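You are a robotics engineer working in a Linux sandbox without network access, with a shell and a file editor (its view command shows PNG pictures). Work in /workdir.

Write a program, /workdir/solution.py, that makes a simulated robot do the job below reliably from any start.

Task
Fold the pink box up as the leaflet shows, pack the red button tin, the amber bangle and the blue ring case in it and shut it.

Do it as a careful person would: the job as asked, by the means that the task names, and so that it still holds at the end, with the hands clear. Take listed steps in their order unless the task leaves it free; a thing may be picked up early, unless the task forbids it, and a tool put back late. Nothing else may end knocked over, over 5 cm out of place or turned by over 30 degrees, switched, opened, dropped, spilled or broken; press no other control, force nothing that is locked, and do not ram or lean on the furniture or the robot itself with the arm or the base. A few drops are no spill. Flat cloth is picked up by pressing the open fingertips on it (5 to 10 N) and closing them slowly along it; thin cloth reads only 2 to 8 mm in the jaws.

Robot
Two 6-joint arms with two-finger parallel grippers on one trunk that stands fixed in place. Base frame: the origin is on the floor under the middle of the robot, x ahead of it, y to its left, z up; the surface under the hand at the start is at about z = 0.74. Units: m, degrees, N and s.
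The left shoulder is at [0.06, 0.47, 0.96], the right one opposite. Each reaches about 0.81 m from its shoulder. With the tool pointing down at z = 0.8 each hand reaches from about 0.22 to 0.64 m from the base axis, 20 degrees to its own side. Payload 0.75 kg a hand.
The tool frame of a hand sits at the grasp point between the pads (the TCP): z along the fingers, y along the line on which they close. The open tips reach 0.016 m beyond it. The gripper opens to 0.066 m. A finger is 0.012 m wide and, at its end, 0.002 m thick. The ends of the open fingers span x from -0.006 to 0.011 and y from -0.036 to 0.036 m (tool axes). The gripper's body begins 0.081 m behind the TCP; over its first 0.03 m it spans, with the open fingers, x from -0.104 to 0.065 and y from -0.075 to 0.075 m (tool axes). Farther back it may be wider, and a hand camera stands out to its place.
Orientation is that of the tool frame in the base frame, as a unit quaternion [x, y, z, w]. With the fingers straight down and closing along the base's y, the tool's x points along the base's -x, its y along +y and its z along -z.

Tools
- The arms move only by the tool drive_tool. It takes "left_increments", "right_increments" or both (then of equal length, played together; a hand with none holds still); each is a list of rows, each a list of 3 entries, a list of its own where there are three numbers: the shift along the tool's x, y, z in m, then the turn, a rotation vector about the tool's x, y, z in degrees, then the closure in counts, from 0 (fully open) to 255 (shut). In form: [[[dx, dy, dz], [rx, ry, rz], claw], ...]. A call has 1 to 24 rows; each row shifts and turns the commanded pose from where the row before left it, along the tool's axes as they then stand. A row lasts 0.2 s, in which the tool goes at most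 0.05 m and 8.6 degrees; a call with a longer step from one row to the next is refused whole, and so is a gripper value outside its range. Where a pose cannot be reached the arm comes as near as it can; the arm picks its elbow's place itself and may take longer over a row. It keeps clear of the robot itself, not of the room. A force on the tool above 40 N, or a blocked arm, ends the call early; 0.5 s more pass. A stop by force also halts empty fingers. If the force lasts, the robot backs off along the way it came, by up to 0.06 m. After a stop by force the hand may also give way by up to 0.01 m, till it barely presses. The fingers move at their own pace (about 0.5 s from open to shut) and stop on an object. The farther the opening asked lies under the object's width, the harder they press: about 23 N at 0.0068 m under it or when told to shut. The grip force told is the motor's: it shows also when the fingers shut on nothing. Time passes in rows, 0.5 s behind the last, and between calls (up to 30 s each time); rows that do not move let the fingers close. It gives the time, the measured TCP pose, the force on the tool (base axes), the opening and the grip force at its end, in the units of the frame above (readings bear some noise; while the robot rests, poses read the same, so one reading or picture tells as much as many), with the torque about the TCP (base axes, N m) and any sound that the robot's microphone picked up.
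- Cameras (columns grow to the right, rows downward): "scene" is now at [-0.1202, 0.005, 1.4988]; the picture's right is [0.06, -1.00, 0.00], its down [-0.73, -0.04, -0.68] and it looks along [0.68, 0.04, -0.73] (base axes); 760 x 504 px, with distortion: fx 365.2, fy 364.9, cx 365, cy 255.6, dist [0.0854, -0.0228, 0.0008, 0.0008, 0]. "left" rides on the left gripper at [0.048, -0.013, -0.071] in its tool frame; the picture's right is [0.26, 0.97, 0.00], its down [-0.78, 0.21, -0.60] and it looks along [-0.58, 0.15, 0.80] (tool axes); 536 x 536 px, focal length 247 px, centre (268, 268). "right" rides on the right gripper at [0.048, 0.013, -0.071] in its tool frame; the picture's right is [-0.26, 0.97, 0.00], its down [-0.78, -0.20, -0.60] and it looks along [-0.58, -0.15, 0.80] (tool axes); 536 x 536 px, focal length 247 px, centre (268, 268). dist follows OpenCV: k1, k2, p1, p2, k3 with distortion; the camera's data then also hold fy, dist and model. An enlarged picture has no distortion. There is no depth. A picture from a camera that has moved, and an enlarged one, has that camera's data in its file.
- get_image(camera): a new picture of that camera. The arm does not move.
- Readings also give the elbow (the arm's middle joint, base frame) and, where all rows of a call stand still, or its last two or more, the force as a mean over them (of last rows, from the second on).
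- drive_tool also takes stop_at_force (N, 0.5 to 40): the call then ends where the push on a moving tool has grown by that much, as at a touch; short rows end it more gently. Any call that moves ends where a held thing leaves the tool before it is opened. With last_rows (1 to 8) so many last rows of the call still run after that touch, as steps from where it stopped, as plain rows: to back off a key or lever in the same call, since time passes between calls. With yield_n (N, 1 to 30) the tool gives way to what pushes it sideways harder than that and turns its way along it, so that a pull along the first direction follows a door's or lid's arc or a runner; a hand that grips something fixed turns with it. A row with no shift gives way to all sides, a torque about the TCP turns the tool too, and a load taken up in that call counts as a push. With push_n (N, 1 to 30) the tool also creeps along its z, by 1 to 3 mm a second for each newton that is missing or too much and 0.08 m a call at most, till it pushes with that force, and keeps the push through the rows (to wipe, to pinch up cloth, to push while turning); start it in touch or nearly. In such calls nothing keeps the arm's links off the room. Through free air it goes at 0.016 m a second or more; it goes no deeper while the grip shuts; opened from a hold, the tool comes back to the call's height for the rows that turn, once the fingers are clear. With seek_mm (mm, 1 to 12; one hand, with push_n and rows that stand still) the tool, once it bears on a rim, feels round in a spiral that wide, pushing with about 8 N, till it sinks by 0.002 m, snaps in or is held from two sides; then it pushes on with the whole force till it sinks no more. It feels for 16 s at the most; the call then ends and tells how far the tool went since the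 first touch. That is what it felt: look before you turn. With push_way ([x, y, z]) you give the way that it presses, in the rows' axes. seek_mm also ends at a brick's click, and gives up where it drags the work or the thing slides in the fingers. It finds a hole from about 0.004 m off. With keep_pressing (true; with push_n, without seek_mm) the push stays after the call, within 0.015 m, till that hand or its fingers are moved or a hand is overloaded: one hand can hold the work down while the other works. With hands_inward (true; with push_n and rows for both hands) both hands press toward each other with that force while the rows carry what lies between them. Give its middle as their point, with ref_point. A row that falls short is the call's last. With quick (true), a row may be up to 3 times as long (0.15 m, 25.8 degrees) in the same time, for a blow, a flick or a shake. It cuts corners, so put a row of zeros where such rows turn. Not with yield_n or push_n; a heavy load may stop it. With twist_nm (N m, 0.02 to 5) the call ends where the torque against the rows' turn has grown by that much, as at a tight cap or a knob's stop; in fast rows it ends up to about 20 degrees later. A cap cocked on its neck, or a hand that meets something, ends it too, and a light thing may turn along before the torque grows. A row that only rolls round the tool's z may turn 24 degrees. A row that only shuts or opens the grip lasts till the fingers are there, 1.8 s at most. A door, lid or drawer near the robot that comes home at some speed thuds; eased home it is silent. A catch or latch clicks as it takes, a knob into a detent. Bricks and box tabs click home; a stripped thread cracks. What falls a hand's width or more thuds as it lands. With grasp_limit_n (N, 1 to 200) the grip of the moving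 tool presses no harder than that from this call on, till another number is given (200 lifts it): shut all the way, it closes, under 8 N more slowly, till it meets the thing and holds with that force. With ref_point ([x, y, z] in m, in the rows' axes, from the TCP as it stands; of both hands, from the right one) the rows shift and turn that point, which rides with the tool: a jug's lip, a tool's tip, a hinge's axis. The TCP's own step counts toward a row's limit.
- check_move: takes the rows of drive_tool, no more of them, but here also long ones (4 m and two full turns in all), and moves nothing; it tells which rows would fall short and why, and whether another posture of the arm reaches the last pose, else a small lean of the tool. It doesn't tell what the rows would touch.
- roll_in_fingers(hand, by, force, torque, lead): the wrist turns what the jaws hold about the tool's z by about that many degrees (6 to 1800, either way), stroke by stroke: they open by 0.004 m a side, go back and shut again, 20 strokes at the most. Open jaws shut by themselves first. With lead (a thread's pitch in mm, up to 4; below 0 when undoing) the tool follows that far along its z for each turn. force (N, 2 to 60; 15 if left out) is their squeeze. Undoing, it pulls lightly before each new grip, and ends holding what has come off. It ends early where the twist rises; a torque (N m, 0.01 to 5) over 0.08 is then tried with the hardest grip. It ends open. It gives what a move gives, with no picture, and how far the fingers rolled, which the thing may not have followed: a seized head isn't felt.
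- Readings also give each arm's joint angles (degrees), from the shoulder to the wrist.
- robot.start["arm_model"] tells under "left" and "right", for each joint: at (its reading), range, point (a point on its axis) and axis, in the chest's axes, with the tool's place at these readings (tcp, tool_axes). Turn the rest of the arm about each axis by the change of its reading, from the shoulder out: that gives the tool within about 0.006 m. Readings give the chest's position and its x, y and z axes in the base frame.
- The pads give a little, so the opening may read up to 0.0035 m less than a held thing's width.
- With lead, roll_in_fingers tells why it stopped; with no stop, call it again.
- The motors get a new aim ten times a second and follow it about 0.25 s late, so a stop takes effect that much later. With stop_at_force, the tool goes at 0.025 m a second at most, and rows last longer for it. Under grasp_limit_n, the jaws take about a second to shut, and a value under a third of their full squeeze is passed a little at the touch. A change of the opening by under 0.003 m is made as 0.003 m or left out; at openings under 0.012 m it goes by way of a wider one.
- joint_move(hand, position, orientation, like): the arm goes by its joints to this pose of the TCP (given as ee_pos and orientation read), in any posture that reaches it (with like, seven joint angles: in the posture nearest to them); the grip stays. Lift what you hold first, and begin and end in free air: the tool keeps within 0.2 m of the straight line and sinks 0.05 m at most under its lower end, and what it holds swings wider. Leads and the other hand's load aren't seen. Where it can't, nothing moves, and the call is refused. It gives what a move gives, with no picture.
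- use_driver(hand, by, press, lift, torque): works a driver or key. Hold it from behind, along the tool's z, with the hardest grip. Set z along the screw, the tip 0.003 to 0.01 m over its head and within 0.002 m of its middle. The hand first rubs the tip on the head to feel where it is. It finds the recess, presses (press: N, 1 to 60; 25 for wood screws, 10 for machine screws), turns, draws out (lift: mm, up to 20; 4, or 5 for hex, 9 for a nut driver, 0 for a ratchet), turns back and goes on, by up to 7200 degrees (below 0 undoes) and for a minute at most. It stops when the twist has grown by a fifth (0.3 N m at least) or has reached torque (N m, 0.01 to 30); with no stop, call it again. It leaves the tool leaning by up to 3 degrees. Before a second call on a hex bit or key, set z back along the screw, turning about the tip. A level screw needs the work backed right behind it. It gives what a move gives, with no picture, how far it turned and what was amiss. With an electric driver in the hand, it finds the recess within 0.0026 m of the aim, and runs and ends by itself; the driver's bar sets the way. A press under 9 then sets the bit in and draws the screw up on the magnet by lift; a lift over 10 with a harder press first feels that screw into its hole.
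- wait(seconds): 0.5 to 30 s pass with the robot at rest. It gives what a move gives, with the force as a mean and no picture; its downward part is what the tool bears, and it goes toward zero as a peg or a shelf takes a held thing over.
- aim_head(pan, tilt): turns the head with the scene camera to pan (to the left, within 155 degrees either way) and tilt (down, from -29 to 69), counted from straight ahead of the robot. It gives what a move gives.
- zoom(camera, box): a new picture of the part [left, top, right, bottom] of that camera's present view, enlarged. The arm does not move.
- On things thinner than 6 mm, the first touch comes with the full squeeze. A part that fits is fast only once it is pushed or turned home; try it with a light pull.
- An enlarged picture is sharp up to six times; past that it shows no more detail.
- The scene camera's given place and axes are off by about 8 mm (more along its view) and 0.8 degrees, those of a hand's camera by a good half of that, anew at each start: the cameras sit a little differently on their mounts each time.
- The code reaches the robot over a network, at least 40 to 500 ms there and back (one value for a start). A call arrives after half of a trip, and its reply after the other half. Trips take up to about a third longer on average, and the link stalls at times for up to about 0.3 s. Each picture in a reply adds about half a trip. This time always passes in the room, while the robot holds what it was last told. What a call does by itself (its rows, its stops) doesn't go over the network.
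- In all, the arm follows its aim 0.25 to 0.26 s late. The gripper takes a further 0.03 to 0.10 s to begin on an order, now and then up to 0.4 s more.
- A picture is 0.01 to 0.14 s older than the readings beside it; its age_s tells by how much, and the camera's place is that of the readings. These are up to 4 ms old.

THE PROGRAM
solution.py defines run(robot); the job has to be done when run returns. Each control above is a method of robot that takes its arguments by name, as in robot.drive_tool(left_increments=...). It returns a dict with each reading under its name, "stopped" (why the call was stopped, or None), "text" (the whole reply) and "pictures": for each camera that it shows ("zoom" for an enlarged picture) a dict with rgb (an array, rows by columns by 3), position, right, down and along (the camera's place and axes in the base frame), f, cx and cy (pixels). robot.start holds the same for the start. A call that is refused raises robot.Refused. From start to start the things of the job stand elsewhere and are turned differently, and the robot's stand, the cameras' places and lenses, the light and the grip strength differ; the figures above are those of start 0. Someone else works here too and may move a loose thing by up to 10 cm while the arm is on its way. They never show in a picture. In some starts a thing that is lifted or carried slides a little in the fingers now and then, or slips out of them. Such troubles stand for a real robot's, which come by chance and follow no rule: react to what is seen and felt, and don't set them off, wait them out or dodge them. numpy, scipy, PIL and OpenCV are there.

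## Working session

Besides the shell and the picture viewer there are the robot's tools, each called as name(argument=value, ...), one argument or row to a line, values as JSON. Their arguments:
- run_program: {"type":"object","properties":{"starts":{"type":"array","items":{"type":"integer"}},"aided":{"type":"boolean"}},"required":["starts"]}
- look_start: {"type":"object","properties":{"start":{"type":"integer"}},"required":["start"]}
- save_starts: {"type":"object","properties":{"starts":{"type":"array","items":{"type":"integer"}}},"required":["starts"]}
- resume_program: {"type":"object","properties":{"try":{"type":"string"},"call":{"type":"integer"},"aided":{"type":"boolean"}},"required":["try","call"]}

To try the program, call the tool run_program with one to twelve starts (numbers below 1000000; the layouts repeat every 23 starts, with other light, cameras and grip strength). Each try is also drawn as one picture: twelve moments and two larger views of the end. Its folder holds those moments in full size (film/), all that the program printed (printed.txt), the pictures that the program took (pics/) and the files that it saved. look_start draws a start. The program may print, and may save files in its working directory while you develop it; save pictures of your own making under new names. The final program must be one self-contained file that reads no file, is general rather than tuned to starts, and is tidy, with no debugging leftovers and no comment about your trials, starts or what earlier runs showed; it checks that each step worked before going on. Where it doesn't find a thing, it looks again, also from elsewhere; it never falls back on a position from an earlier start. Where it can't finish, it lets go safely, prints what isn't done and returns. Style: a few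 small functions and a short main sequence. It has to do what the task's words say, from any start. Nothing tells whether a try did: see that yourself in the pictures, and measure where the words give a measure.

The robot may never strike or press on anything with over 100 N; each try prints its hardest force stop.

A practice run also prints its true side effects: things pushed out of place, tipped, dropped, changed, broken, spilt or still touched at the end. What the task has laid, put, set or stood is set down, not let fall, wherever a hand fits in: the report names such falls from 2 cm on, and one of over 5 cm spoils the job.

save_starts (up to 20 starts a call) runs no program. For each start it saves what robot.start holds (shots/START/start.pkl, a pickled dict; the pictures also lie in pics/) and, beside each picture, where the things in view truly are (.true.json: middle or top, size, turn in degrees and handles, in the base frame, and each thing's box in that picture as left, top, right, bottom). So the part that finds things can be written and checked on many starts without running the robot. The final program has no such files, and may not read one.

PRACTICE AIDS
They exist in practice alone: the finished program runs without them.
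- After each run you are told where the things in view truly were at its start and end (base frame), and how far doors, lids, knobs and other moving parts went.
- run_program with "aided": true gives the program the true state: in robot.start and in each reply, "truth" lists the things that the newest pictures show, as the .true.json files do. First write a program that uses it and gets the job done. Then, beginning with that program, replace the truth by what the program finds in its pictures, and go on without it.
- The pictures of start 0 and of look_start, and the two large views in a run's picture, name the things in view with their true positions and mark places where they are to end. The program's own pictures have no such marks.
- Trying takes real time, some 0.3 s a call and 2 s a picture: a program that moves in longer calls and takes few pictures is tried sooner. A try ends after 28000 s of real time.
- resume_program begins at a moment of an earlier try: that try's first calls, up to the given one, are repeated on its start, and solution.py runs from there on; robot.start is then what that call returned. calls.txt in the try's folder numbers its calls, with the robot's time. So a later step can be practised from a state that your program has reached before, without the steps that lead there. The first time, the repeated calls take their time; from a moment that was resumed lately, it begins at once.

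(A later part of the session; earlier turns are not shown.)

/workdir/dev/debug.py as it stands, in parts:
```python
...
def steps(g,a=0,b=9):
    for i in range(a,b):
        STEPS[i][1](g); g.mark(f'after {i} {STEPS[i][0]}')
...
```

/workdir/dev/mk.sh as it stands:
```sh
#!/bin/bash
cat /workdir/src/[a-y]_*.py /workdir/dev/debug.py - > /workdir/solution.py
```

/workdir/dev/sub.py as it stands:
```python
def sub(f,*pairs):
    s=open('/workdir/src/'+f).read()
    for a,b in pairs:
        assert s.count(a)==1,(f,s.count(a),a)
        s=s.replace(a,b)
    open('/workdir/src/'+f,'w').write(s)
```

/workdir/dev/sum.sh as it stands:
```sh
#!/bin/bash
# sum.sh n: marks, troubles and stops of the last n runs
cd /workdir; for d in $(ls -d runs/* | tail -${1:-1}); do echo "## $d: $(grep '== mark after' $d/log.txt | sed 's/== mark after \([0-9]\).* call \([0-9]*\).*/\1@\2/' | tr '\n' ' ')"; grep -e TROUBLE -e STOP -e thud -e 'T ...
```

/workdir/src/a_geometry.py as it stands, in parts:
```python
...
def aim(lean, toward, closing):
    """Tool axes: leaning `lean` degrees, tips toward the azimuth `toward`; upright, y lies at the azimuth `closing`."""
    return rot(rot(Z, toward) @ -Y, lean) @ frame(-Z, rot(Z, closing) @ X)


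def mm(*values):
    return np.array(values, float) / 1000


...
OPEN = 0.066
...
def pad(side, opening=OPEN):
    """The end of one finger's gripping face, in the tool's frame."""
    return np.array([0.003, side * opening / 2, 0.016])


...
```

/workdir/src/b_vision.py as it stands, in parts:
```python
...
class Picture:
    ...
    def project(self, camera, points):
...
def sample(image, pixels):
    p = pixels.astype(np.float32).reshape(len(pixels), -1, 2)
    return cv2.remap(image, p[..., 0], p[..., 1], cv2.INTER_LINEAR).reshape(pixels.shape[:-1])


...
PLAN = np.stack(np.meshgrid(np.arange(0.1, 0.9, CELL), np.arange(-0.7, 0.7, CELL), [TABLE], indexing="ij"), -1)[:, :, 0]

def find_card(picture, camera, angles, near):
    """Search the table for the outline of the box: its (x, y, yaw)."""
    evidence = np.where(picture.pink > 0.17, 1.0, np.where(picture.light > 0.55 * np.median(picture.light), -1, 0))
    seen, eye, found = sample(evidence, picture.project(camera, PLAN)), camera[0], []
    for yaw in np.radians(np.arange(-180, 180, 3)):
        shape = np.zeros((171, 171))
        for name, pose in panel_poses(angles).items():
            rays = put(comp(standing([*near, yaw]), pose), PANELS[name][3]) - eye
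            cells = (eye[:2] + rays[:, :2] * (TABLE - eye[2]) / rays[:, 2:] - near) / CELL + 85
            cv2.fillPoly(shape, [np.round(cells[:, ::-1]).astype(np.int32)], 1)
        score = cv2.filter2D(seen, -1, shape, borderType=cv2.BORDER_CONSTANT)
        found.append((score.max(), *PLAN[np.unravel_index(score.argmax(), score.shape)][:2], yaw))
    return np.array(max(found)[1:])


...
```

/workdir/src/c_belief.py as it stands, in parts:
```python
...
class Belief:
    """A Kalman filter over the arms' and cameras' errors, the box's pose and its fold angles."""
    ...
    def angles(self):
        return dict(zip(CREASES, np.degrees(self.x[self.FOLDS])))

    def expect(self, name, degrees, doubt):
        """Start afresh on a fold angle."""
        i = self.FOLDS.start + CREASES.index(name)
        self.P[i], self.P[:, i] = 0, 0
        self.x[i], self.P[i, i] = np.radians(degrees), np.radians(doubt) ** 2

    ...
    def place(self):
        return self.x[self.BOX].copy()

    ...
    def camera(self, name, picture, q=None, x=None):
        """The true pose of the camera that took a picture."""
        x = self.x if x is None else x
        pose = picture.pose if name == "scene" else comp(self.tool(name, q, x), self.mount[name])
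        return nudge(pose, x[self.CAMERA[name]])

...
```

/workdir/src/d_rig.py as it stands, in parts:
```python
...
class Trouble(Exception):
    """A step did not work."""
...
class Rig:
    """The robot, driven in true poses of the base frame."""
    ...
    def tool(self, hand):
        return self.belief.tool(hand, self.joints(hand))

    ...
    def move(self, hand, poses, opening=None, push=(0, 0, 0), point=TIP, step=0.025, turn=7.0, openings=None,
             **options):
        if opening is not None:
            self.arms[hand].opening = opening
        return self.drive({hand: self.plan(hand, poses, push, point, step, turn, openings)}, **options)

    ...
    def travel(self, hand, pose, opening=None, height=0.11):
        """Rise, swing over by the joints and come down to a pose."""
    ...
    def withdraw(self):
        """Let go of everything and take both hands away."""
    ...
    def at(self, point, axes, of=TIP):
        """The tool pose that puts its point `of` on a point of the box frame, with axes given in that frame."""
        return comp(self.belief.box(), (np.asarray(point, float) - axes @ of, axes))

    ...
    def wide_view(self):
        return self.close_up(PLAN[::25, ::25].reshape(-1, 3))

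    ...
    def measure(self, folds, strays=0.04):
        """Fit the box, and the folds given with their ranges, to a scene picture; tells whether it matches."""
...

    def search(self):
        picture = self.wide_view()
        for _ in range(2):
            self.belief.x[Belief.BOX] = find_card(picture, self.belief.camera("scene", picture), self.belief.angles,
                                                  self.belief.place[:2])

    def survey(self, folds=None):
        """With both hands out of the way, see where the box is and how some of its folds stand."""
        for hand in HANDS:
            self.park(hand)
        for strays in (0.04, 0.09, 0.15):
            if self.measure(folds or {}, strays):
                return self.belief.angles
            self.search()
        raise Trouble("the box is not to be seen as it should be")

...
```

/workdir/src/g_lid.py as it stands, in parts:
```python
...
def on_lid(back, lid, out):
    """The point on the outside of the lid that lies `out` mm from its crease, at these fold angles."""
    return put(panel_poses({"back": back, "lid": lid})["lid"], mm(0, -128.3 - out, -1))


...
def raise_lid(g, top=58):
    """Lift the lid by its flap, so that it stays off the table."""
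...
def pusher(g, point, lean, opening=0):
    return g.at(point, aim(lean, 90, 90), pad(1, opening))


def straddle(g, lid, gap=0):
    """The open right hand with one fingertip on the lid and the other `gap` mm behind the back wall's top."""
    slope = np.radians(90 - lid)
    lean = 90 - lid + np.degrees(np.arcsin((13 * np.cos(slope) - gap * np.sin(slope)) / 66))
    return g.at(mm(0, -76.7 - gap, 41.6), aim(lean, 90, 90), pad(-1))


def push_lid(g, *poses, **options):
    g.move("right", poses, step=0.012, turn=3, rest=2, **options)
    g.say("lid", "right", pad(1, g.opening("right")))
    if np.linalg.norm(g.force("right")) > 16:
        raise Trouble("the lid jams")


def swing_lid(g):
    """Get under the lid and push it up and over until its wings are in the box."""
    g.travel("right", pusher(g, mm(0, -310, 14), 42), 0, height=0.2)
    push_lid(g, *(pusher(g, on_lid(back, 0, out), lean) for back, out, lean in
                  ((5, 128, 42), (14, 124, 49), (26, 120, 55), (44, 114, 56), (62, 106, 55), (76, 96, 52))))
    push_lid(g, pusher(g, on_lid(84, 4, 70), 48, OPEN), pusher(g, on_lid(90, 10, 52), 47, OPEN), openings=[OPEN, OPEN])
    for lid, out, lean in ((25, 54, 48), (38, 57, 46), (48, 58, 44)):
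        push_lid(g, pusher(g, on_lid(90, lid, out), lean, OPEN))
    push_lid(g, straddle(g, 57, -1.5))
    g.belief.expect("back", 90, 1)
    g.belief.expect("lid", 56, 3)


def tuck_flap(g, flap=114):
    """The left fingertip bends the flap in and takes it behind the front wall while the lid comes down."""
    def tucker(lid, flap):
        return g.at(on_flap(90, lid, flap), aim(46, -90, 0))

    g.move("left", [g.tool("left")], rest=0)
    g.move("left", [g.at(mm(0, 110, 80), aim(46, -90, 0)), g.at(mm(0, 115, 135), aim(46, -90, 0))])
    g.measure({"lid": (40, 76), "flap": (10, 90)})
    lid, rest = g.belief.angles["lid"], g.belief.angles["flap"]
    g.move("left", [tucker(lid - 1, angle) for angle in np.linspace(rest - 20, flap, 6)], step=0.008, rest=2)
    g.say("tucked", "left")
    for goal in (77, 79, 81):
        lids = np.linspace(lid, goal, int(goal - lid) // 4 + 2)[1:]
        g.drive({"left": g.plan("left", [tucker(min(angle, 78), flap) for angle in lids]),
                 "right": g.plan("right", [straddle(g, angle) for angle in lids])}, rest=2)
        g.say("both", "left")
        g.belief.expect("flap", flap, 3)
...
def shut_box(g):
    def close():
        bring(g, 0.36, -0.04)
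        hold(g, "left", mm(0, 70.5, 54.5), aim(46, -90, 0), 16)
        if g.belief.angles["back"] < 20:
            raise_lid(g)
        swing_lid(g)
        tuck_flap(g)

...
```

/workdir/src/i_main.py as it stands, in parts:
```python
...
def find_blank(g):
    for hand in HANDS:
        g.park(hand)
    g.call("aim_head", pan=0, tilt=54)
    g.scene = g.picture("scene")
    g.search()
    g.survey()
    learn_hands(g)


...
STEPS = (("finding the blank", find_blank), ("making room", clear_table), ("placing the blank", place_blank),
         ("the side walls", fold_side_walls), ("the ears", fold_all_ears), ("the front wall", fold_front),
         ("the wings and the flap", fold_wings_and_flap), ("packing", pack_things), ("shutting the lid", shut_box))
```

```bash
cd /workdir && python3 - <<'E'
exec(open('dev/sub.py').read())
sub('b_vision.py',
('''def find_card(picture, camera, angles, near):
    """Search the table for the outline of the box: its (x, y, yaw)."""
''','''def find_card(picture, camera, angles, place, spread):
    """Search the table for the outline of the box, turned within `spread` degrees: its score and (x, y, yaw)."""
'''),
('''    seen, eye, found = sample(evidence, picture.project(camera, PLAN)), camera[0], []
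    for yaw in np.radians(np.arange(-180, 180, 3)):
''','''    seen, eye, near, found = sample(evidence, picture.project(camera, PLAN)), camera[0], place[:2], []
    for yaw in place[2] + np.radians(np.arange(-spread, spread, 3)):
'''),
("    return np.array(max(found)[1:])\n","    return max(found)\n"))
sub('d_rig.py',
('''    def search(self):
        picture = self.wide_view()
        for _ in range(2):
            self.belief.x[Belief.BOX] = find_card(picture, self.belief.camera("scene", picture), self.belief.angles,
                                                  self.belief.place[:2])
''','''    def search(self, folds, spread=45):
        """Look for the box all over the table, with the doubtful folds at the ends and the middle of their ranges."""
        def found(guess):
            return find_card(picture, belief.camera("scene", picture), {**belief.angles, **guess}, belief.place, spread)

        belief, picture = self.belief, self.wide_view()
        belief.x[Belief.BOX] = found({})[1:]
        guess = max(({name: np.interp(t, (0, 2), ends) for name, ends in folds.items()} for t in range(3)), key=found)
        belief.x[Belief.BOX] = found(guess)[1:]
        for name, angle in guess.items():
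            belief.expect(name, angle, 10)
'''),
("            self.search()\n","            self.search(folds or {})\n"))
sub('i_main.py',("g.search()","g.search({}, 180)"))
sub('g_lid.py',
('''    push_lid(g, straddle(g, 57, -1.5))
    g.belief.expect("back", 90, 1)
    g.belief.expect("lid", 56, 3)
''','''

def push_back(g):
    """Stand the back wall up under a lid that is bent already, so that the wings ride over the ears."""
    def pose(back, opening=0):
        return g.at(on_lid(back, 0, -6), aim(45, 90, 90), pad(-1, opening))

    g.travel("right", pusher(g, mm(0, -160, 25), 43), 0, height=0.2)
    for backs in ((40, 52, 64), (76,), (90,)):
        push_lid(g, *map(pose, backs))
    push_lid(g, pose(90, OPEN), openings=[OPEN])
'''),
('''    g.move("left", [g.tool("left")], rest=0)
''','''    push_lid(g, straddle(g, 57, -1.5))
    g.belief.expect("back", 90, 1)
    g.belief.expect("lid", 56, 3)
    g.move("left", [g.tool("left")], rest=0)
'''),
('''    g.measure({"lid": (40, 76), "flap": (10, 90)})
''','''    if not g.measure({"lid": (40, 76), "flap": (10, 90)}, 0.09):
        raise Trouble("the lid has not come over")
'''),
('''        if g.belief.angles["back"] < 20:
            raise_lid(g)
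        swing_lid(g)
''','''        if g.belief.angles["back"] < 14:
            raise_lid(g)
        (push_back if g.belief.angles["lid"] > 30 else swing_lid)(g)
'''))
E
dev/mk.sh <<'E'
def main(g):
    shut_box(g)
E
```

```text
(no output)
```

resume_program(
  try="087_start2",
  call=867,
  aided=true,
)

```text
start 2: the program ran to its end; ended at 1875 s after 40 calls; force stops 0; side effects: none; picture: runs/092_start2/film.png
truly, at the start (base frame, m): pink box middle [0.38, -0.098, 0.741], turned 170.0 degrees; red button tin middle [0.357, 0.232, 0.749], turned -142.0 degrees; pink box inside top [0.379, -0.1, 0.742], turned 170.0 degrees; amber bangle middle [0.568, 0.209, 0.749], turned -112.0 degrees; blue ring case middle [0.435, 0.226, 0.752], turned 99.0 degrees; small folded orange t-shirt middle [0.39, 0.435, 0.771], turned -89.0 degrees; small folded blue t-shirt middle [0.393, 0.439, 0.75], turned -91.0 degrees; pink box right side middle [0.269, -0.079, 0.741], turned to -0.0 degrees (shut 90.0, open 0.0); pink box inner wall middle [0.407, 0.059, 0.741], turned to -0.0 degrees (shut 90.0, open 0.0); pink box right back ear middle [0.252, -0.179, 0.741], turned to 0.0 degrees (shut 90.0, open 0.0); pink box right front ear middle [0.286, 0.021, 0.741], turned to -0.0 degrees (shut 90.0, open 0.0); pink box wall top middle [0.402, 0.031, 0.741], turned to -0.0 degrees (shut 90.0, open 0.0); pink box front wall middle [0.397, 0.002, 0.741], turned to -0.0 degrees (shut 90.0, open 0.0); pink box back wall middle [0.362, -0.199, 0.741], turned to -0.0 degrees (shut 90.0, open 0.0); pink box right lid wing middle [0.244, -0.281, 0.741], turned to 0.0 degrees (shut 90.0, open 0.0); pink box left front ear middle [0.508, -0.017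, 0.741], turned to -0.0 degrees (shut 90.0, open 0.0)
truly, at the end (base frame, m): pink box middle [0.357, -0.039, 0.741], turned 179.0 degrees; small folded orange t-shirt middle [0.39, 0.435, 0.771], turned -89.0 degrees; small folded blue t-shirt middle [0.393, 0.439, 0.75], turned -91.0 degrees; pink box wall top middle [0.359, 0.034, 0.794], turned to 91.3 degrees (shut 90.0, open 0.0); pink box right front ear middle [0.301, 0.035, 0.768], turned to 89.6 degrees (shut 90.0, open 0.0); pink box right back ear middle [0.298, -0.111, 0.768], turned to 89.5 degrees (shut 90.0, open 0.0); pink box back wall middle [0.356, -0.116, 0.768], turned to 87.6 degrees (shut 90.0, open 0.0); pink box front wall middle [0.359, 0.037, 0.768], turned to 89.5 degrees (shut 90.0, open 0.0); pink box lid flap middle [0.358, 0.026, 0.775], turned to 88.6 degrees (shut 90.0, open 0.0); pink box inner wall middle [0.358, 0.03, 0.768], turned to 87.9 degrees (shut 90.0, open 0.0)
truly, parts that move: pink box right side turns from 90 (shut) to 0 (open) degrees: -0 at the start, -0 to 89.3 on the way, 89.3 at the end; pink box inner wall turns from 90 (shut) to 0 (open) degrees: -0 at the start, -0 to 96.9 on the way, 87.9 at the end; pink box right back ear turns from 90 (shut) to 0 (open) degrees: 0 at the start, 0 to 89.5 on the way, 89.5 at the end; pink box right front ear turns from 90 (shut) to 0 (open) degrees: -0 at the start, -0 to 89.6 on the way, 89.6 at the end; pink box wall top turns from 90 (shut) to 0 (open) degrees: -0 at the start, -0 to 91.3 on the way, 91.3 at the end; pink box front wall turns from 90 (shut) to 0 (open) degrees: -0 at the start, -0 to 89.7 on the way, 89.5 at the end; pink box back wall turns from 90 (shut) to 0 (open) degrees: -0 at the start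, -0 to 87.8 on the way, 87.6 at the end; pink box right lid wing turns from 90 (shut) to 0 (open) degrees: 0 at the start, 0 to 89.3 on the way, 89 at the end
```

```bash
cd /workdir; d=$(ls -d runs/* | tail -1); grep -v snap $d/log.txt | cut -c1-130 | head -40
```

```text
868 measured 481 0.85 0.000 <lid 53/52> <back 50/51> <flap 46/48> at[363 -25   2]  box[-7  2  1]-0 
869 measured 444 0.85 0.067  at[363 -25   2]  box[-7  2  1]-0 
871 measured 482 0.86 0.061  at[363 -25   2]  box[-7  2  1]-0 
882 measured 334 0.85 0.067  at[361 -43   0]  box[-6  5  1]0 
884 measured 298 0.85 0.064  at[361 -43   0]  box[-6  5  1]0 
886 hold    l [-2.2 71.4 51.6] F[ 1. -2. 15.] op0/21 inner=92 top=87 box[-6  7  3]0 2
888 lid     r [  0.6 -97.7  42.8] F[-0. -0. -3.] op0/22 inner=90 top=89 back=56 box[-6  8  3]0 1
889 lid     r [  1.4 -89.7  46.9] F[-0. -1. -2.] op0/22 back=67 box[-6  8  3]0 1
890 lid     r [  2.4 -78.1  48.3] F[-2. -3.  1.] op0/22 back=81 box[-6  8  3]0 1
891 lid     r [  2.  -29.8  96.4] F[ 0. -1. -2.] op66/0 lid=56 box[-6  8  2]0 1
892 lid     r [  1.7 -27.6  89.2] F[-2. -2.  3.] op66/0 lid=60 box[-6  8  2]0 1
895 measured 204 0.85 0.009 <lid 54/60> <flap 46/48> at[361 -43   0]  box[-6  9  1]0 
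896 tucked  l [  7.5  48.9 112.1] F[-2.  5.  1.] op0/22 flap=111 box[-3  7  1]-1 
897 both    l [ 2.7 59.1 55. ] F[1. 1. 1.] op0/21 back=86 flap=114 lid=77 box[-4  3  1]-1 
898 measured 150 0.85 0.005 <lid 73/77> at[363 -46  -1]  box[-6  6  1]0 
900 lid     r [  2.5 -14.3  63.7] F[-2. -4.  3.] op66/0 flap=93 lid=83 box[-4  4  1]-1 
901 lid     r [  2.3 -12.3  55.1] F[-3. -3.  0.] op66/0 flap=89 lid=91 box[-4  4  1]-1 
902 shut     box[-4  4  1]-1 
907 measured 276 0.92 0.000 <lid 98/91> <back 86/88> <flap 82/89> at[364 -41  -2]  box[-7  2  1]1 
== mark end call 907 t 1874.9
```

```bash
cd /workdir && cat >> src/i_main.py <<'E'


def run(robot):
    g, left = Rig(robot), list(STEPS)
    try:
        while left:
            left[0][1](g)
            del left[0]
    except (Trouble, robot.Refused) as trouble:
        print(f"Stopped because {trouble}. Not done: {', '.join(name for name, _ in left)}.")
    g.withdraw()
E
dev/mk.sh <<'E'
def main(g):
    steps(g)
E
nproc
```

```text
2
```

run_program(
  starts=[0,5,6,7,8,9,10,11],
  aided=true,
)

```text
start 0: the program ran to its end; ended at 1870 s after 825 calls; force stops 0; side effects: none; picture: runs/093_start0/film.png
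truly, at the start (base frame, m): pink box middle [0.363, -0.201, 0.741], turned -179.0 degrees; red button tin middle [0.335, 0.09, 0.749], turned -156.0 degrees; pink box inside top [0.363, -0.202, 0.742], turned -179.0 degrees; amber bangle middle [0.491, 0.152, 0.749], turned -136.0 degrees; blue ring case middle [0.355, 0.227, 0.752], turned 24.0 degrees; pink box front wall middle [0.362, -0.099, 0.741], turned to -0.0 degrees (shut 90.0, open 0.0); pink box wall top middle [0.361, -0.069, 0.741], turned to -0.0 degrees (shut 90.0, open 0.0); pink box right front ear middle [0.249, -0.1, 0.741], turned to -0.0 degrees (shut 90.0, open 0.0); pink box inner wall middle [0.361, -0.041, 0.741], turned to -0.0 degrees (shut 90.0, open 0.0); pink box right side middle [0.251, -0.202, 0.741], turned to -0.0 degrees (shut 90.0, open 0.0); pink box left front ear middle [0.474, -0.097, 0.741], turned to -0.0 degrees (shut 90.0, open 0.0); pink box left side middle [0.476, -0.199, 0.741], turned to -0.0 degrees (shut 90.0, open 0.0); pink box back wall middle [0.365, -0.303, 0.741], turned to -0.0 degrees (shut 90.0, open 0.0); pink box right back ear middle [0.253, -0.304, 0.741], turned to 0.0 degrees (shut 90.0, open 0.0); pink box left back ear middle [0.477, -0.3, 0.741], turned to 0.0 degrees (shut 90.0, open 0.0); pink box lid middle [0.366, -0.4, 0.741], turned to 0.0 degrees (shut 90.0, open 0.0)
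truly, at the end (base frame, m): pink box middle [0.367, -0.032, 0.741], turned 179.0 degrees; blue ring case middle [0.409, -0.014, 0.755], turned -1.0 degrees; small folded orange t-shirt middle [0.34, 0.385, 0.771], turned -89.0 degrees; small folded blue t-shirt middle [0.343, 0.389, 0.75], turned -91.0 degrees; pink box wall top middle [0.368, 0.041, 0.794], turned to 83.5 degrees (shut 90.0, open 0.0); pink box right front ear middle [0.311, 0.042, 0.768], turned to 89.6 degrees (shut 90.0, open 0.0); pink box front wall middle [0.368, 0.043, 0.768], turned to 89.5 degrees (shut 90.0, open 0.0); pink box lid flap middle [0.368, 0.034, 0.775], turned to 91.4 degrees (shut 90.0, open 0.0); pink box inner wall middle [0.368, 0.037, 0.769], turned to 95.7 degrees (shut 90.0, open 0.0); pink box right back ear middle [0.307, -0.104, 0.768], turned to 89.6 degrees (shut 90.0, open 0.0); pink box back wall middle [0.365, -0.108, 0.768], turned to 90.0 degrees (shut 90.0, open 0.0)
truly, parts that move: pink box front wall turns from 90 (shut) to 0 (open) degrees: -0 at the start, -1.4 to 90.5 on the way, 89.5 at the end; pink box wall top turns from 90 (shut) to 0 (open) degrees: -0 at the start, -0.1 to 100.1 on the way, 83.5 at the end; pink box right front ear turns from 90 (shut) to 0 (open) degrees: -0 at the start, -30.6 to 150.5 on the way, 89.6 at the end; pink box inner wall turns from 90 (shut) to 0 (open) degrees: -0 at the start, -0 to 104.5 on the way, 95.7 at the end; pink box right side turns from 90 (shut) to 0 (open) degrees: -0 at the start, -0 to 149.2 on the way, 89.5 at the end; pink box left front ear turns from 90 (shut) to 0 (open) degrees: -0 at the start, -14.5 to 149.8 on the way, 89.6 at the end; pink box left side turns from 90 (shut) to 0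 (open) degrees: -0 at the start, -0 to 142.9 on the way, 89.2 at the end; pink box back wall turns from 90 (shut) to 0 (open) degrees: -0 at the start, -1.2 to 90.5 on the way, 90 at the end

start 5: the program ran to its end; ended at 2068 s after 869 calls; force stops 1, the hardest at 40 N; side effects: none; picture: runs/093_start5/film.png
truly, at the start (base frame, m): pink box middle [0.416, -0.016, 0.741], turned 178.0 degrees; red button tin middle [0.443, 0.259, 0.749], turned -97.0 degrees; pink box inside top [0.416, -0.017, 0.742], turned 178.0 degrees; amber bangle middle [0.56, 0.279, 0.749], turned -93.0 degrees; blue ring case middle [0.59, 0.191, 0.752], turned 130.0 degrees; pink box right side middle [0.303, -0.012, 0.741], turned to -0.0 degrees (shut 90.0, open 0.0); pink box right back ear middle [0.3, -0.114, 0.741], turned to 0.0 degrees (shut 90.0, open 0.0); pink box inner wall middle [0.421, 0.144, 0.741], turned to -0.0 degrees (shut 90.0, open 0.0); small folded orange t-shirt middle [0.44, 0.485, 0.771], turned -89.0 degrees; pink box wall top middle [0.42, 0.115, 0.741], turned to -0.0 degrees (shut 90.0, open 0.0); pink box right front ear middle [0.307, 0.09, 0.741], turned to -0.0 degrees (shut 90.0, open 0.0); pink box back wall middle [0.412, -0.118, 0.741], turned to -0.0 degrees (shut 90.0, open 0.0); pink box right lid wing middle [0.307, -0.215, 0.741], turned to 0.0 degrees (shut 90.0, open 0.0); small folded blue t-shirt middle [0.443, 0.489, 0.75], turned -91.0 degrees; pink box front wall middle [0.419, 0.086, 0.741], turned to -0.0 degrees (shut 90.0, open 0.0); pink box lid middle [0.409, -0.215, 0.741], turned to 0.0 degrees (shut 90.0, open 0.0)
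truly, at the end (base frame, m): pink box middle [0.357, -0.033, 0.741], turned -180.0 degrees; blue ring case middle [0.385, -0.013, 0.755], turned -178.0 degrees; small folded orange t-shirt middle [0.44, 0.485, 0.771], turned -89.0 degrees; small folded blue t-shirt middle [0.443, 0.489, 0.75], turned -91.0 degrees; pink box wall top middle [0.356, 0.04, 0.794], turned to 82.0 degrees (shut 90.0, open 0.0); pink box right front ear middle [0.299, 0.04, 0.768], turned to 89.6 degrees (shut 90.0, open 0.0); pink box front wall middle [0.356, 0.043, 0.768], turned to 89.5 degrees (shut 90.0, open 0.0); pink box right back ear middle [0.299, -0.106, 0.767], turned to 89.5 degrees (shut 90.0, open 0.0); pink box inner wall middle [0.356, 0.037, 0.769], turned to 97.1 degrees (shut 90.0, open 0.0); pink box lid flap middle [0.356, 0.033, 0.772], turned to 87.7 degrees (shut 90.0, open 0.0); pink box back wall middle [0.357, -0.11, 0.768], turned to 87.6 degrees (shut 90.0, open 0.0)
truly, parts that move: pink box right side turns from 90 (shut) to 0 (open) degrees: -0 at the start, -0 to 141.2 on the way, 89.8 at the end; pink box right back ear turns from 90 (shut) to 0 (open) degrees: 0 at the start, -15.7 to 150.2 on the way, 89.5 at the end; pink box inner wall turns from 90 (shut) to 0 (open) degrees: -0 at the start, -0 to 108.2 on the way, 97.1 at the end; pink box wall top turns from 90 (shut) to 0 (open) degrees: -0 at the start, -0.1 to 100.8 on the way, 82 at the end; pink box right front ear turns from 90 (shut) to 0 (open) degrees: -0 at the start, -15.7 to 149.5 on the way, 89.6 at the end; pink box back wall turns from 90 (shut) to 0 (open) degrees: -0 at the start, -1.1 to 90.5 on the way, 87.6 at the end; pink box right lid wing turns from 90 (shut) to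 0 (open) degrees: 0 at the start, 0 to 151.7 on the way, 89.3 at the end; pink box front wall turns from 90 (shut) to 0 (open) degrees: -0 at the start, -3.6 to 91.1 on the way, 89.5 at the end

start 6: the program ran to its end; ended at 2246 s after 914 calls; force stops 1, the hardest at 40 N; side effects: none; picture: runs/093_start6/film.png
truly, at the start (base frame, m): pink box middle [0.276, 0.052, 0.741], turned 168.0 degrees; red button tin middle [0.515, 0.299, 0.749], turned 83.0 degrees; pink box inside top [0.276, 0.051, 0.742], turned 168.0 degrees; amber bangle middle [0.297, 0.304, 0.749], turned 52.0 degrees; blue ring case middle [0.402, 0.322, 0.752], turned 139.0 degrees; pink box back wall middle [0.254, -0.047, 0.741], turned to -0.0 degrees (shut 90.0, open 0.0); pink box left side middle [0.386, 0.028, 0.741], turned to -0.0 degrees (shut 90.0, open 0.0); pink box front wall middle [0.298, 0.152, 0.741], turned to -0.0 degrees (shut 90.0, open 0.0); pink box left back ear middle [0.364, -0.071, 0.741], turned to 0.0 degrees (shut 90.0, open 0.0); pink box wall top middle [0.304, 0.18, 0.741], turned to -0.0 degrees (shut 90.0, open 0.0); pink box left front ear middle [0.408, 0.128, 0.741], turned to -0.0 degrees (shut 90.0, open 0.0); pink box inner wall middle [0.31, 0.209, 0.741], turned to -0.0 degrees (shut 90.0, open 0.0); pink box lid middle [0.233, -0.142, 0.741], turned to -0.0 degrees (shut 90.0, open 0.0); small folded orange t-shirt middle [0.34, 0.485, 0.771], turned -89.0 degrees; pink box left lid wing middle [0.333, -0.168, 0.741], turned to 0.0 degrees (shut 90.0, open 0.0); small folded blue t-shirt middle [0.343, 0.489, 0.75], turned -91.0 degrees
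truly, at the end (base frame, m): pink box middle [0.364, -0.032, 0.741], turned 179.0 degrees; red button tin middle [0.321, -0.013, 0.752], turned 83.0 degrees; amber bangle middle [0.363, -0.065, 0.751], turned 50.0 degrees; blue ring case middle [0.408, -0.01, 0.755], turned 180.0 degrees; small folded orange t-shirt middle [0.34, 0.485, 0.771], turned -89.0 degrees; small folded blue t-shirt middle [0.343, 0.489, 0.75], turned -91.0 degrees; pink box wall top middle [0.366, 0.041, 0.794], turned to 82.9 degrees (shut 90.0, open 0.0); pink box right front ear middle [0.309, 0.042, 0.768], turned to 89.6 degrees (shut 90.0, open 0.0); pink box front wall middle [0.366, 0.044, 0.768], turned to 89.5 degrees (shut 90.0, open 0.0); pink box inner wall middle [0.366, 0.038, 0.769], turned to 96.2 degrees (shut 90.0, open 0.0); pink box lid flap middle [0.366, 0.034, 0.774], turned to 88.1 degrees (shut 90.0, open 0.0); pink box right back ear middle [0.305, -0.104, 0.768], turned to 89.5 degrees (shut 90.0, open 0.0); pink box back wall middle [0.363, -0.108, 0.768], turned to 87.6 degrees (shut 90.0, open 0.0); pink box left back ear middle [0.421, -0.106, 0.768], turned to 89.5 degrees (shut 90.0, open 0.0)
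truly, parts that move: pink box back wall turns from 90 (shut) to 0 (open) degrees: -0 at the start, -1.1 to 90.5 on the way, 87.6 at the end; pink box left side turns from 90 (shut) to 0 (open) degrees: -0 at the start, -0.1 to 147.3 on the way, 89.6 at the end; pink box front wall turns from 90 (shut) to 0 (open) degrees: -0 at the start, -2.2 to 90.6 on the way, 89.5 at the end; pink box left back ear turns from 90 (shut) to 0 (open) degrees: 0 at the start, -27.5 to 150.3 on the way, 89.5 at the end; pink box wall top turns from 90 (shut) to 0 (open) degrees: -0 at the start, -0.2 to 100.2 on the way, 82.9 at the end; pink box left front ear turns from 90 (shut) to 0 (open) degrees: -0 at the start, -27.5 to 147.6 on the way, 89.6 at the end; pink box inner wall turns from 90 (shut) to 0 (open) degrees: -0 at the start, -0 to 109 on the way, 96.2 at the end; pink box lid turns from 90 (shut) to 0 (open) degrees: -0 at the start, -0.4 to 91.6 on the way, 91.6 at the end

start 7: the program ran to its end; ended at 1964 s after 837 calls; force stops 0; side effects: none; picture: runs/093_start7/film.png
truly, at the start (base frame, m): pink box middle [0.395, -0.124, 0.741], turned 153.0 degrees; red button tin middle [0.482, 0.183, 0.749], turned -37.0 degrees; pink box inside top [0.394, -0.126, 0.742], turned 153.0 degrees; amber bangle middle [0.603, 0.213, 0.749], turned 78.0 degrees; blue ring case middle [0.323, 0.161, 0.752], turned 178.0 degrees; pink box right side middle [0.295, -0.072, 0.741], turned to -0.0 degrees (shut 90.0, open 0.0); pink box right back ear middle [0.248, -0.163, 0.741], turned to 0.0 degrees (shut 90.0, open 0.0); pink box back wall middle [0.348, -0.215, 0.741], turned to -0.0 degrees (shut 90.0, open 0.0); pink box right front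 ear middle [0.342, 0.018, 0.741], turned to -0.0 degrees (shut 90.0, open 0.0); pink box front wall middle [0.441, -0.034, 0.741], turned to -0.0 degrees (shut 90.0, open 0.0); pink box right lid wing middle [0.21, -0.257, 0.741], turned to 0.0 degrees (shut 90.0, open 0.0); pink box lid middle [0.303, -0.301, 0.741], turned to -0.0 degrees (shut 90.0, open 0.0); pink box wall top middle [0.455, -0.008, 0.741], turned to -0.0 degrees (shut 90.0, open 0.0); pink box left side middle [0.495, -0.176, 0.741], turned to -0.0 degrees (shut 90.0, open 0.0); pink box left back ear middle [0.448, -0.266, 0.741], turned to 0.0 degrees (shut 90.0, open 0.0); pink box inner wall middle [0.468, 0.018, 0.741], turned to -0.0 degrees (shut 90.0, open 0.0)
truly, at the end (base frame, m): pink box middle [0.36, -0.029, 0.741], turned -179.0 degrees; red button tin middle [0.313, -0.017, 0.752], turned -35.0 degrees; pink box inside top [0.36, -0.031, 0.742], turned -179.0 degrees; amber bangle middle [0.36, -0.066, 0.751], turned 47.0 degrees; blue ring case middle [0.403, -0.011, 0.755], turned 180.0 degrees; small folded orange t-shirt middle [0.39, 0.435, 0.771], turned -89.0 degrees; pink box lid flap middle [0.362, -0.201, 0.925], turned to 45.6 degrees (shut 90.0, open 0.0); small folded blue t-shirt middle [0.393, 0.439, 0.75], turned -91.0 degrees; pink box right lid wing middle [0.275, -0.16, 0.853], turned to 78.6 degrees (shut 90.0, open 0.0); pink box lid middle [0.362, -0.175, 0.841], turned to 18.5 degrees (shut 90.0, open 0.0); pink box left lid wing middle [0.443, -0.158, 0.854], turned to 92.8 degrees (shut 90.0, open 0.0); pink box wall top middle [0.359, 0.044, 0.794], turned to 88.2 degrees (shut 90.0, open 0.0); pink box right front ear middle [0.302, 0.043, 0.768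], turned to 89.6 degrees (shut 90.0, open 0.0); pink box front wall middle [0.359, 0.047, 0.768], turned to 89.5 degrees (shut 90.0, open 0.0); pink box inner wall middle [0.359, 0.041, 0.768], turned to 91.0 degrees (shut 90.0, open 0.0); pink box back wall middle [0.361, -0.124, 0.76], turned to 44.2 degrees (shut 90.0, open 0.0)
truly, parts that move: pink box right side turns from 90 (shut) to 0 (open) degrees: -0 at the start, -0 to 139.6 on the way, 89.1 at the end; pink box right back ear turns from 90 (shut) to 0 (open) degrees: 0 at the start, -12 to 149.9 on the way, 88.1 at the end; pink box back wall turns from 90 (shut) to 0 (open) degrees: -0 at the start, -0.8 to 91.1 on the way, 44.2 at the end; pink box right front ear turns from 90 (shut) to 0 (open) degrees: -0 at the start, -12 to 149.7 on the way, 89.6 at the end; pink box front wall turns from 90 (shut) to 0 (open) degrees: -0 at the start, -3.6 to 90.7 on the way, 89.5 at the end; pink box right lid wing turns from 90 (shut) to 0 (open) degrees: 0 at the start, 0 to 137.8 on the way, 78.6 at the end; pink box lid turns from 90 (shut) to 0 (open) degrees: -0 at the start, -0.4 to 38.5 on the way, 18.5 at the end; pink box wall top turns from 90 (shut) to 0 (open) degrees: -0 at the start, -0.1 to 100.4 on the way, 88.2 at the end

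start 8: the program ran to its end; ended at 1800 s after 794 calls; force stops 0; side effects: none; picture: runs/093_start8/film.png
truly, at the start (base frame, m): pink box middle [0.379, -0.226, 0.741], turned 172.0 degrees; red button tin middle [0.475, 0.165, 0.749], turned 167.0 degrees; pink box inside top [0.378, -0.227, 0.742], turned 172.0 degrees; amber bangle middle [0.492, 0.082, 0.749], turned 175.0 degrees; blue ring case middle [0.333, 0.042, 0.752], turned 116.0 degrees; pink box front wall middle [0.393, -0.125, 0.741], turned to -0.0 degrees (shut 90.0, open 0.0); small folded orange t-shirt middle [0.39, 0.335, 0.771], turned -89.0 degrees; pink box left side middle [0.49, -0.241, 0.741], turned to -0.0 degrees (shut 90.0, open 0.0); pink box back wall middle [0.365, -0.327, 0.741], turned to -0.0 degrees (shut 90.0, open 0.0); pink box wall top middle [0.397, -0.096, 0.741], turned to -0.0 degrees (shut 90.0, open 0.0); pink box right side middle [0.267, -0.21, 0.741], turned to -0.0 degrees (shut 90.0, open 0.0); pink box left front ear middle [0.504, -0.14, 0.741], turned to -0.0 degrees (shut 90.0, open 0.0); small folded blue t-shirt middle [0.393, 0.339, 0.75], turned -91.0 degrees; pink box inner wall middle [0.401, -0.067, 0.741], turned to -0.0 degrees (shut 90.0, open 0.0); pink box left back ear middle [0.476, -0.342, 0.741], turned to 0.0 degrees (shut 90.0, open 0.0); pink box right front ear middle [0.281, -0.109, 0.741], turned to -0.0 degrees (shut 90.0, open 0.0)
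truly, at the end (base frame, m): pink box middle [0.353, 0.037, 0.741], turned 180.0 degrees; red button tin middle [0.309, 0.053, 0.752], turned 168.0 degrees; pink box inside top [0.353, 0.036, 0.742], turned 180.0 degrees; amber bangle middle [0.361, 0.193, 0.749], turned 173.0 degrees; blue ring case middle [0.396, 0.058, 0.755], turned 89.0 degrees; small folded orange t-shirt middle [0.385, 0.36, 0.771], turned -70.0 degrees; small folded blue t-shirt middle [0.395, 0.35, 0.75], turned -87.0 degrees; pink box lid flap middle [0.352, -0.248, 0.758], turned to 49.1 degrees (shut 90.0, open 0.0); pink box wall top middle [0.354, 0.11, 0.794], turned to 83.2 degrees (shut 90.0, open 0.0); pink box front wall middle [0.354, 0.113, 0.768], turned to 89.5 degrees (shut 90.0, open 0.0); pink box inner wall middle [0.354, 0.107, 0.769], turned to 96.0 degrees (shut 90.0, open 0.0); pink box right lid wing middle [0.27, -0.165, 0.761], turned to 90.1 degrees (shut 90.0, open 0.0); pink box lid middle [0.352, -0.162, 0.741], turned to 0.0 degrees (shut 90.0, open 0.0); pink box right side middle [0.267, 0.038, 0.768], turned to 89.1 degrees (shut 90.0, open 0.0); pink box left lid wing middle [0.433, -0.166, 0.761], turned to 94.3 degrees (shut 90.0, open 0.0); pink box left side middle [0.44, 0.037, 0.768], turned to 89.4 degrees (shut 90.0, open 0.0)
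truly, parts that move: pink box front wall turns from 90 (shut) to 0 (open) degrees: -0 at the start, -2.5 to 90.8 on the way, 89.5 at the end; pink box left side turns from 90 (shut) to 0 (open) degrees: -0 at the start, -0.1 to 144.6 on the way, 89.4 at the end; pink box back wall turns from 90 (shut) to 0 (open) degrees: -0 at the start, -1.2 to 0.6 on the way, -0 at the end; pink box wall top turns from 90 (shut) to 0 (open) degrees: -0 at the start, -0.1 to 99.9 on the way, 83.2 at the end; pink box right side turns from 90 (shut) to 0 (open) degrees: -0 at the start, -0 to 139.3 on the way, 89.1 at the end; pink box left front ear turns from 90 (shut) to 0 (open) degrees: -0 at the start, -19.7 to 149.9 on the way, 89.6 at the end; pink box inner wall turns from 90 (shut) to 0 (open) degrees: -0 at the start, -0 to 107.8 on the way, 96 at the end; pink box left back ear turns from 90 (shut) to 0 (open) degrees: 0 at the start, -19.6 to 150.6 on the way, 85 at the end

start 9: the program ran to its end; ended at 1890 s after 868 calls; force stops 2, the hardest at 40 N; side effects: none; picture: runs/093_start9/film.png
truly, at the start (base frame, m): pink box middle [0.479, -0.169, 0.741], turned -150.0 degrees; red button tin middle [0.591, 0.023, 0.749], turned 149.0 degrees; pink box inside top [0.48, -0.171, 0.742], turned -150.0 degrees; amber bangle middle [0.391, 0.115, 0.749], turned 139.0 degrees; blue ring case middle [0.587, 0.188, 0.752], turned 14.0 degrees; pink box right side middle [0.382, -0.226, 0.741], turned to -0.0 degrees (shut 90.0, open 0.0); pink box right front ear middle [0.331, -0.138, 0.741], turned to -0.0 degrees (shut 90.0, open 0.0); pink box right back ear middle [0.433, -0.314, 0.741], turned to 0.0 degrees (shut 90.0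, open 0.0); pink box front wall middle [0.428, -0.081, 0.741], turned to -0.0 degrees (shut 90.0, open 0.0); pink box wall top middle [0.413, -0.056, 0.741], turned to -0.0 degrees (shut 90.0, open 0.0); pink box inner wall middle [0.399, -0.031, 0.741], turned to -0.0 degrees (shut 90.0, open 0.0); pink box back wall middle [0.531, -0.257, 0.741], turned to -0.0 degrees (shut 90.0, open 0.0); pink box left side middle [0.576, -0.112, 0.741], turned to -0.0 degrees (shut 90.0, open 0.0); pink box right lid wing middle [0.493, -0.396, 0.741], turned to 0.0 degrees (shut 90.0, open 0.0); pink box left front ear middle [0.525, -0.024, 0.741], turned to -0.0 degrees (shut 90.0, open 0.0); pink box lid middle [0.58, -0.341, 0.741], turned to 0.0 degrees (shut 90.0, open 0.0)
truly, at the end (base frame, m): pink box middle [0.43, 0.16, 0.741], turned -168.0 degrees; red button tin middle [0.574, 0.348, 0.749], turned 156.0 degrees; pink box inside top [0.43, 0.158, 0.743], turned -168.0 degrees; amber bangle middle [0.475, 0.208, 0.766], turned 135.0 degrees; blue ring case middle [0.456, 0.186, 0.755], turned -79.0 degrees; pink box right back ear middle [0.389, 0.074, 0.768], turned to 85.1 degrees (shut 90.0, open 0.0); pink box right side middle [0.345, 0.141, 0.768], turned to 89.8 degrees (shut 90.0, open 0.0); pink box right lid wing middle [0.393, -0.056, 0.761], turned to 89.3 degrees (shut 90.0, open 0.0); pink box back wall middle [0.451, 0.06, 0.741], turned to -0.0 degrees (shut 90.0, open 0.0); pink box wall top middle [0.414, 0.231, 0.794], turned to 94.1 degrees (shut 90.0, open 0.0); pink box left back ear middle [0.502, 0.099, 0.767], turned to 84.8 degrees (shut 90.0, open 0.0); pink box inner wall middle [0.415, 0.228, 0.767], turned to 85.1 degrees (shut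 90.0, open 0.0); pink box front wall middle [0.413, 0.234, 0.768], turned to 89.5 degrees (shut 90.0, open 0.0); pink box lid middle [0.472, -0.035, 0.741], turned to 0.0 degrees (shut 90.0, open 0.0); pink box left side middle [0.514, 0.178, 0.768], turned to 89.8 degrees (shut 90.0, open 0.0); pink box lid flap middle [0.49, -0.116, 0.76], turned to 57.2 degrees (shut 90.0, open 0.0)
truly, parts that move: pink box right side turns from 90 (shut) to 0 (open) degrees: -0 at the start, -0 to 148.4 on the way, 89.8 at the end; pink box right front ear turns from 90 (shut) to 0 (open) degrees: -0 at the start, -27.9 to 150 on the way, 89.6 at the end; pink box right back ear turns from 90 (shut) to 0 (open) degrees: 0 at the start, -27.9 to 149.9 on the way, 85.1 at the end; pink box front wall turns from 90 (shut) to 0 (open) degrees: -0 at the start, -1.3 to 90.6 on the way, 89.5 at the end; pink box wall top turns from 90 (shut) to 0 (open) degrees: -0 at the start, -0.1 to 100.4 on the way, 94.1 at the end; pink box inner wall turns from 90 (shut) to 0 (open) degrees: -0 at the start, -0 to 108.9 on the way, 85.1 at the end; pink box back wall turns from 90 (shut) to 0 (open) degrees: -0 at the start, -1 to 1.3 on the way, -0 at the end; pink box left side turns from 90 (shut) to 0 (open) degrees: -0 at the start, -0 to 147 on the way, 89.8 at the end

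start 10: the program ran to its end; ended at 1298 s after 492 calls; force stops 1, the hardest at 45 N; side effects: none; picture: runs/093_start10/film.png
truly, at the start (base frame, m): pink box middle [0.334, -0.114, 0.741], turned 170.0 degrees; red button tin middle [0.309, 0.134, 0.749], turned 148.0 degrees; pink box inside top [0.334, -0.116, 0.742], turned 170.0 degrees; amber bangle middle [0.544, 0.18, 0.749], turned -74.0 degrees; blue ring case middle [0.415, 0.179, 0.752], turned -21.0 degrees; pink box inner wall middle [0.363, 0.043, 0.741], turned to -0.0 degrees (shut 90.0, open 0.0); pink box wall top middle [0.358, 0.015, 0.741], turned to -0.0 degrees (shut 90.0, open 0.0); pink box front wall middle [0.352, -0.014, 0.741], turned to -0.0 degrees (shut 90.0, open 0.0); small folded orange t-shirt middle [0.39, 0.435, 0.771], turned -89.0 degrees; pink box right front ear middle [0.242, 0.006, 0.741], turned to -0.0 degrees (shut 90.0, open 0.0); pink box right side middle [0.223, -0.094, 0.741], turned to -0.0 degrees (shut 90.0, open 0.0); pink box left front ear middle [0.463, -0.034, 0.741], turned to -0.0 degrees (shut 90.0, open 0.0); small folded blue t-shirt middle [0.393, 0.439, 0.75], turned -91.0 degrees; pink box right back ear middle [0.205, -0.194, 0.741], turned to 0.0 degrees (shut 90.0, open 0.0); pink box back wall middle [0.316, -0.215, 0.741], turned to -0.0 degrees (shut 90.0, open 0.0); pink box left side middle [0.445, -0.134, 0.741], turned to -0.0 degrees (shut 90.0, open 0.0)
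truly, at the end (base frame, m): pink box middle [0.326, -0.12, 0.741], turned -180.0 degrees; red button tin middle [0.317, 0.191, 0.749], turned 148.0 degrees; pink box inside top [0.326, -0.122, 0.743], turned -180.0 degrees; amber bangle middle [0.544, 0.18, 0.749], turned -74.0 degrees; blue ring case middle [0.415, 0.179, 0.752], turned -21.0 degrees; small folded orange t-shirt middle [0.39, 0.435, 0.771], turned -89.0 degrees; pink box lid flap middle [0.327, -0.413, 0.741], turned to 0.2 degrees (shut 90.0, open 0.0); pink box right lid wing middle [0.224, -0.324, 0.741], turned to 0.2 degrees (shut 90.0, open 0.0); small folded blue t-shirt middle [0.393, 0.439, 0.75], turned -91.0 degrees; pink box lid middle [0.326, -0.32, 0.741], turned to -0.0 degrees (shut 90.0, open 0.0); pink box left lid wing middle [0.429, -0.323, 0.741], turned to 0.1 degrees (shut 90.0, open 0.0); pink box right back ear middle [0.252, -0.196, 0.778], turned to 85.2 degrees (shut 90.0, open 0.0); pink box back wall middle [0.326, -0.222, 0.741], turned to -0.0 degrees (shut 90.0, open 0.0); pink box left back ear middle [0.389, -0.195, 0.773], turned to 85.3 degrees (shut 90.0, open 0.0); pink box right side middle [0.227, -0.121, 0.764], turned to 61.5 degrees (shut 90.0, open 0.0); pink box left side middle [0.417, -0.12, 0.767], turned to 78.2 degrees (shut 90.0, open 0.0)
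truly, parts that move: pink box inner wall turns from 90 (shut) to 0 (open) degrees: -0 at the start, -6.6 to 16.5 on the way, 1.5 at the end; pink box wall top turns from 90 (shut) to 0 (open) degrees: -0 at the start, -0.1 to 88.8 on the way, 51.6 at the end; pink box front wall turns from 90 (shut) to 0 (open) degrees: -0 at the start, -2.8 to 101.6 on the way, 58.3 at the end; pink box right front ear turns from 90 (shut) to 0 (open) degrees: -0 at the start, -14.1 to 153.2 on the way, 91.1 at the end; pink box right side turns from 90 (shut) to 0 (open) degrees: -0 at the start, -0 to 143.9 on the way, 61.5 at the end; pink box left front ear turns from 90 (shut) to 0 (open) degrees: -0 at the start, -17.9 to 149.6 on the way, 89 at the end; pink box right back ear turns from 90 (shut) to 0 (open) degrees: 0 at the start, -14.1 to 150 on the way, 85.2 at the end; pink box back wall turns from 90 (shut) to 0 (open) degrees: -0 at the start, -1 to 0.8 on the way, -0 at the end

start 11: the program ran to its end; ended at 1618 s after 755 calls; force stops 0; side effects: none; picture: runs/093_start11/film.png
truly, at the start (base frame, m): pink box middle [0.398, -0.001, 0.741], turned 150.0 degrees; red button tin middle [0.265, 0.164, 0.749], turned 130.0 degrees; pink box inside top [0.397, -0.003, 0.742], turned 150.0 degrees; amber bangle middle [0.626, 0.319, 0.749], turned -151.0 degrees; blue ring case middle [0.347, 0.337, 0.752], turned 178.0 degrees; pink box back wall middle [0.348, -0.09, 0.741], turned to -0.0 degrees (shut 90.0, open 0.0); pink box right back ear middle [0.25, -0.034, 0.741], turned to 0.0 degrees (shut 90.0, open 0.0); pink box right side middle [0.3, 0.054, 0.741], turned to -0.0 degrees (shut 90.0, open 0.0); pink box lid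 middle [0.299, -0.175, 0.741], turned to -0.0 degrees (shut 90.0, open 0.0); pink box left back ear middle [0.446, -0.145, 0.741], turned to 0.0 degrees (shut 90.0, open 0.0); pink box left side middle [0.496, -0.057, 0.741], turned to -0.0 degrees (shut 90.0, open 0.0); pink box right lid wing middle [0.209, -0.128, 0.741], turned to 0.0 degrees (shut 90.0, open 0.0); pink box front wall middle [0.448, 0.087, 0.741], turned to -0.0 degrees (shut 90.0, open 0.0); pink box right front ear middle [0.35, 0.143, 0.741], turned to -0.0 degrees (shut 90.0, open 0.0); pink box left lid wing middle [0.387, -0.229, 0.741], turned to 0.0 degrees (shut 90.0, open 0.0); pink box wall top middle [0.462, 0.113, 0.741], turned to -0.0 degrees (shut 90.0, open 0.0)
truly, at the end (base frame, m): pink box middle [0.358, -0.037, 0.741], turned 179.0 degrees; blue ring case middle [0.401, -0.018, 0.755], turned 179.0 degrees; small folded orange t-shirt middle [0.39, 0.535, 0.771], turned -89.0 degrees; small folded blue t-shirt middle [0.393, 0.539, 0.75], turned -91.0 degrees; pink box wall top middle [0.359, 0.036, 0.794], turned to 83.1 degrees (shut 90.0, open 0.0); pink box right front ear middle [0.302, 0.037, 0.768], turned to 89.6 degrees (shut 90.0, open 0.0); pink box front wall middle [0.359, 0.039, 0.768], turned to 89.5 degrees (shut 90.0, open 0.0); pink box right back ear middle [0.299, -0.109, 0.768], turned to 89.5 degrees (shut 90.0, open 0.0); pink box inner wall middle [0.359, 0.033, 0.769], turned to 96.1 degrees (shut 90.0, open 0.0); pink box lid flap middle [0.359, 0.029, 0.773], turned to 87.8 degrees (shut 90.0, open 0.0); pink box back wall middle [0.357, -0.113, 0.768], turned to 87.6 degrees (shut 90.0, open 0.0)
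truly, parts that move: pink box back wall turns from 90 (shut) to 0 (open) degrees: -0 at the start, -0.9 to 90.5 on the way, 87.6 at the end; pink box right back ear turns from 90 (shut) to 0 (open) degrees: 0 at the start, -6.5 to 150.3 on the way, 89.5 at the end; pink box right side turns from 90 (shut) to 0 (open) degrees: -0 at the start, -0 to 139.1 on the way, 89.3 at the end; pink box lid turns from 90 (shut) to 0 (open) degrees: -0 at the start, -0.4 to 92 on the way, 92 at the end; pink box left back ear turns from 90 (shut) to 0 (open) degrees: 0 at the start, -13.2 to 149.8 on the way, 89.5 at the end; pink box left side turns from 90 (shut) to 0 (open) degrees: -0 at the start, -0 to 144.3 on the way, 89.5 at the end; pink box right lid wing turns from 90 (shut) to 0 (open) degrees: 0 at the start, 0 to 151.3 on the way, 88.7 at the end; pink box front wall turns from 90 (shut) to 0 (open) degrees: -0 at the start, -2.9 to 91 on the way, 89.5 at the end
```

```bash
cd /workdir; dev/sum.sh 8 10
```

```text
## runs/093_start0: 0@22 1@50 2@74 3@281 4@357 5@440 6@716 7@779 8@825 
## runs/093_start10: 0@22 1@36 2@60 3@251 4@364 
   STOP 425  4 (left hand):  at 45 N 
425 TROUBLE an arm met something fFE=111
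<run_path>.Trouble: the front's tabs do not click home
## runs/093_start11: 0@22 1@25 2@57 3@249 4@329 5@408 6@640 7@706 8@755 
## runs/093_start5: 0@22 1@25 2@57 3@288 4@366 5@490 6@755 7@820 8@869 
   STOP 432  1 (left hand):  at 40 N 
432 TROUBLE an arm met something inner=10 top=86 nFE=96 fFE=110
## runs/093_start6: 0@22 1@25 2@58 3@346 4@412 5@494 6@798 7@869 8@914 
   STOP 514  4 (right hand):  at 40 N 
514 TROUBLE an arm met something 
## runs/093_start7: 0@22 1@38 2@78 3@293 4@370 5@448 6@666 7@733 
765 TROUBLE the lid jams 
796 TROUBLE the lid jams 
828 TROUBLE the lid jams 
<run_path>.Trouble: the lid does not stay shut
## runs/093_start8: 0@22 1@58 2@82 3@325 4@389 5@465 6@681 
28 TROUBLE the amber bangle is not in the fingers 
697 TROUBLE the amber bangle has moved 
705 TROUBLE the amber bangle has moved 
713 TROUBLE the amber bangle has moved 
721 TROUBLE the amber bangle has moved 
729 TROUBLE the amber bangle has moved 
772 TROUBLE the amber bangle has moved 
780 TROUBLE the amber bangle has moved 
788 TROUBLE the amber bangle has moved 
<run_path>.Trouble: the amber bangle does not go in
## runs/093_start9: 0@22 1@39 2@79 3@281 4@355 5@435 6@680 
   STOP 458  5 (right hand):  at 40 N 
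458 TROUBLE an arm met something 
718 TROUBLE the red button tin is not in the fingers 
736 TROUBLE the red button tin is not in the fingers 
753 TROUBLE the red button tin is not in the fingers 
771 TROUBLE the red button tin is not in the fingers 
   STOP 793  6 (left hand):  at 40 N 
793 TROUBLE an arm met something 
846 TROUBLE the amber bangle has moved 
858 TROUBLE the amber bangle has moved 
```

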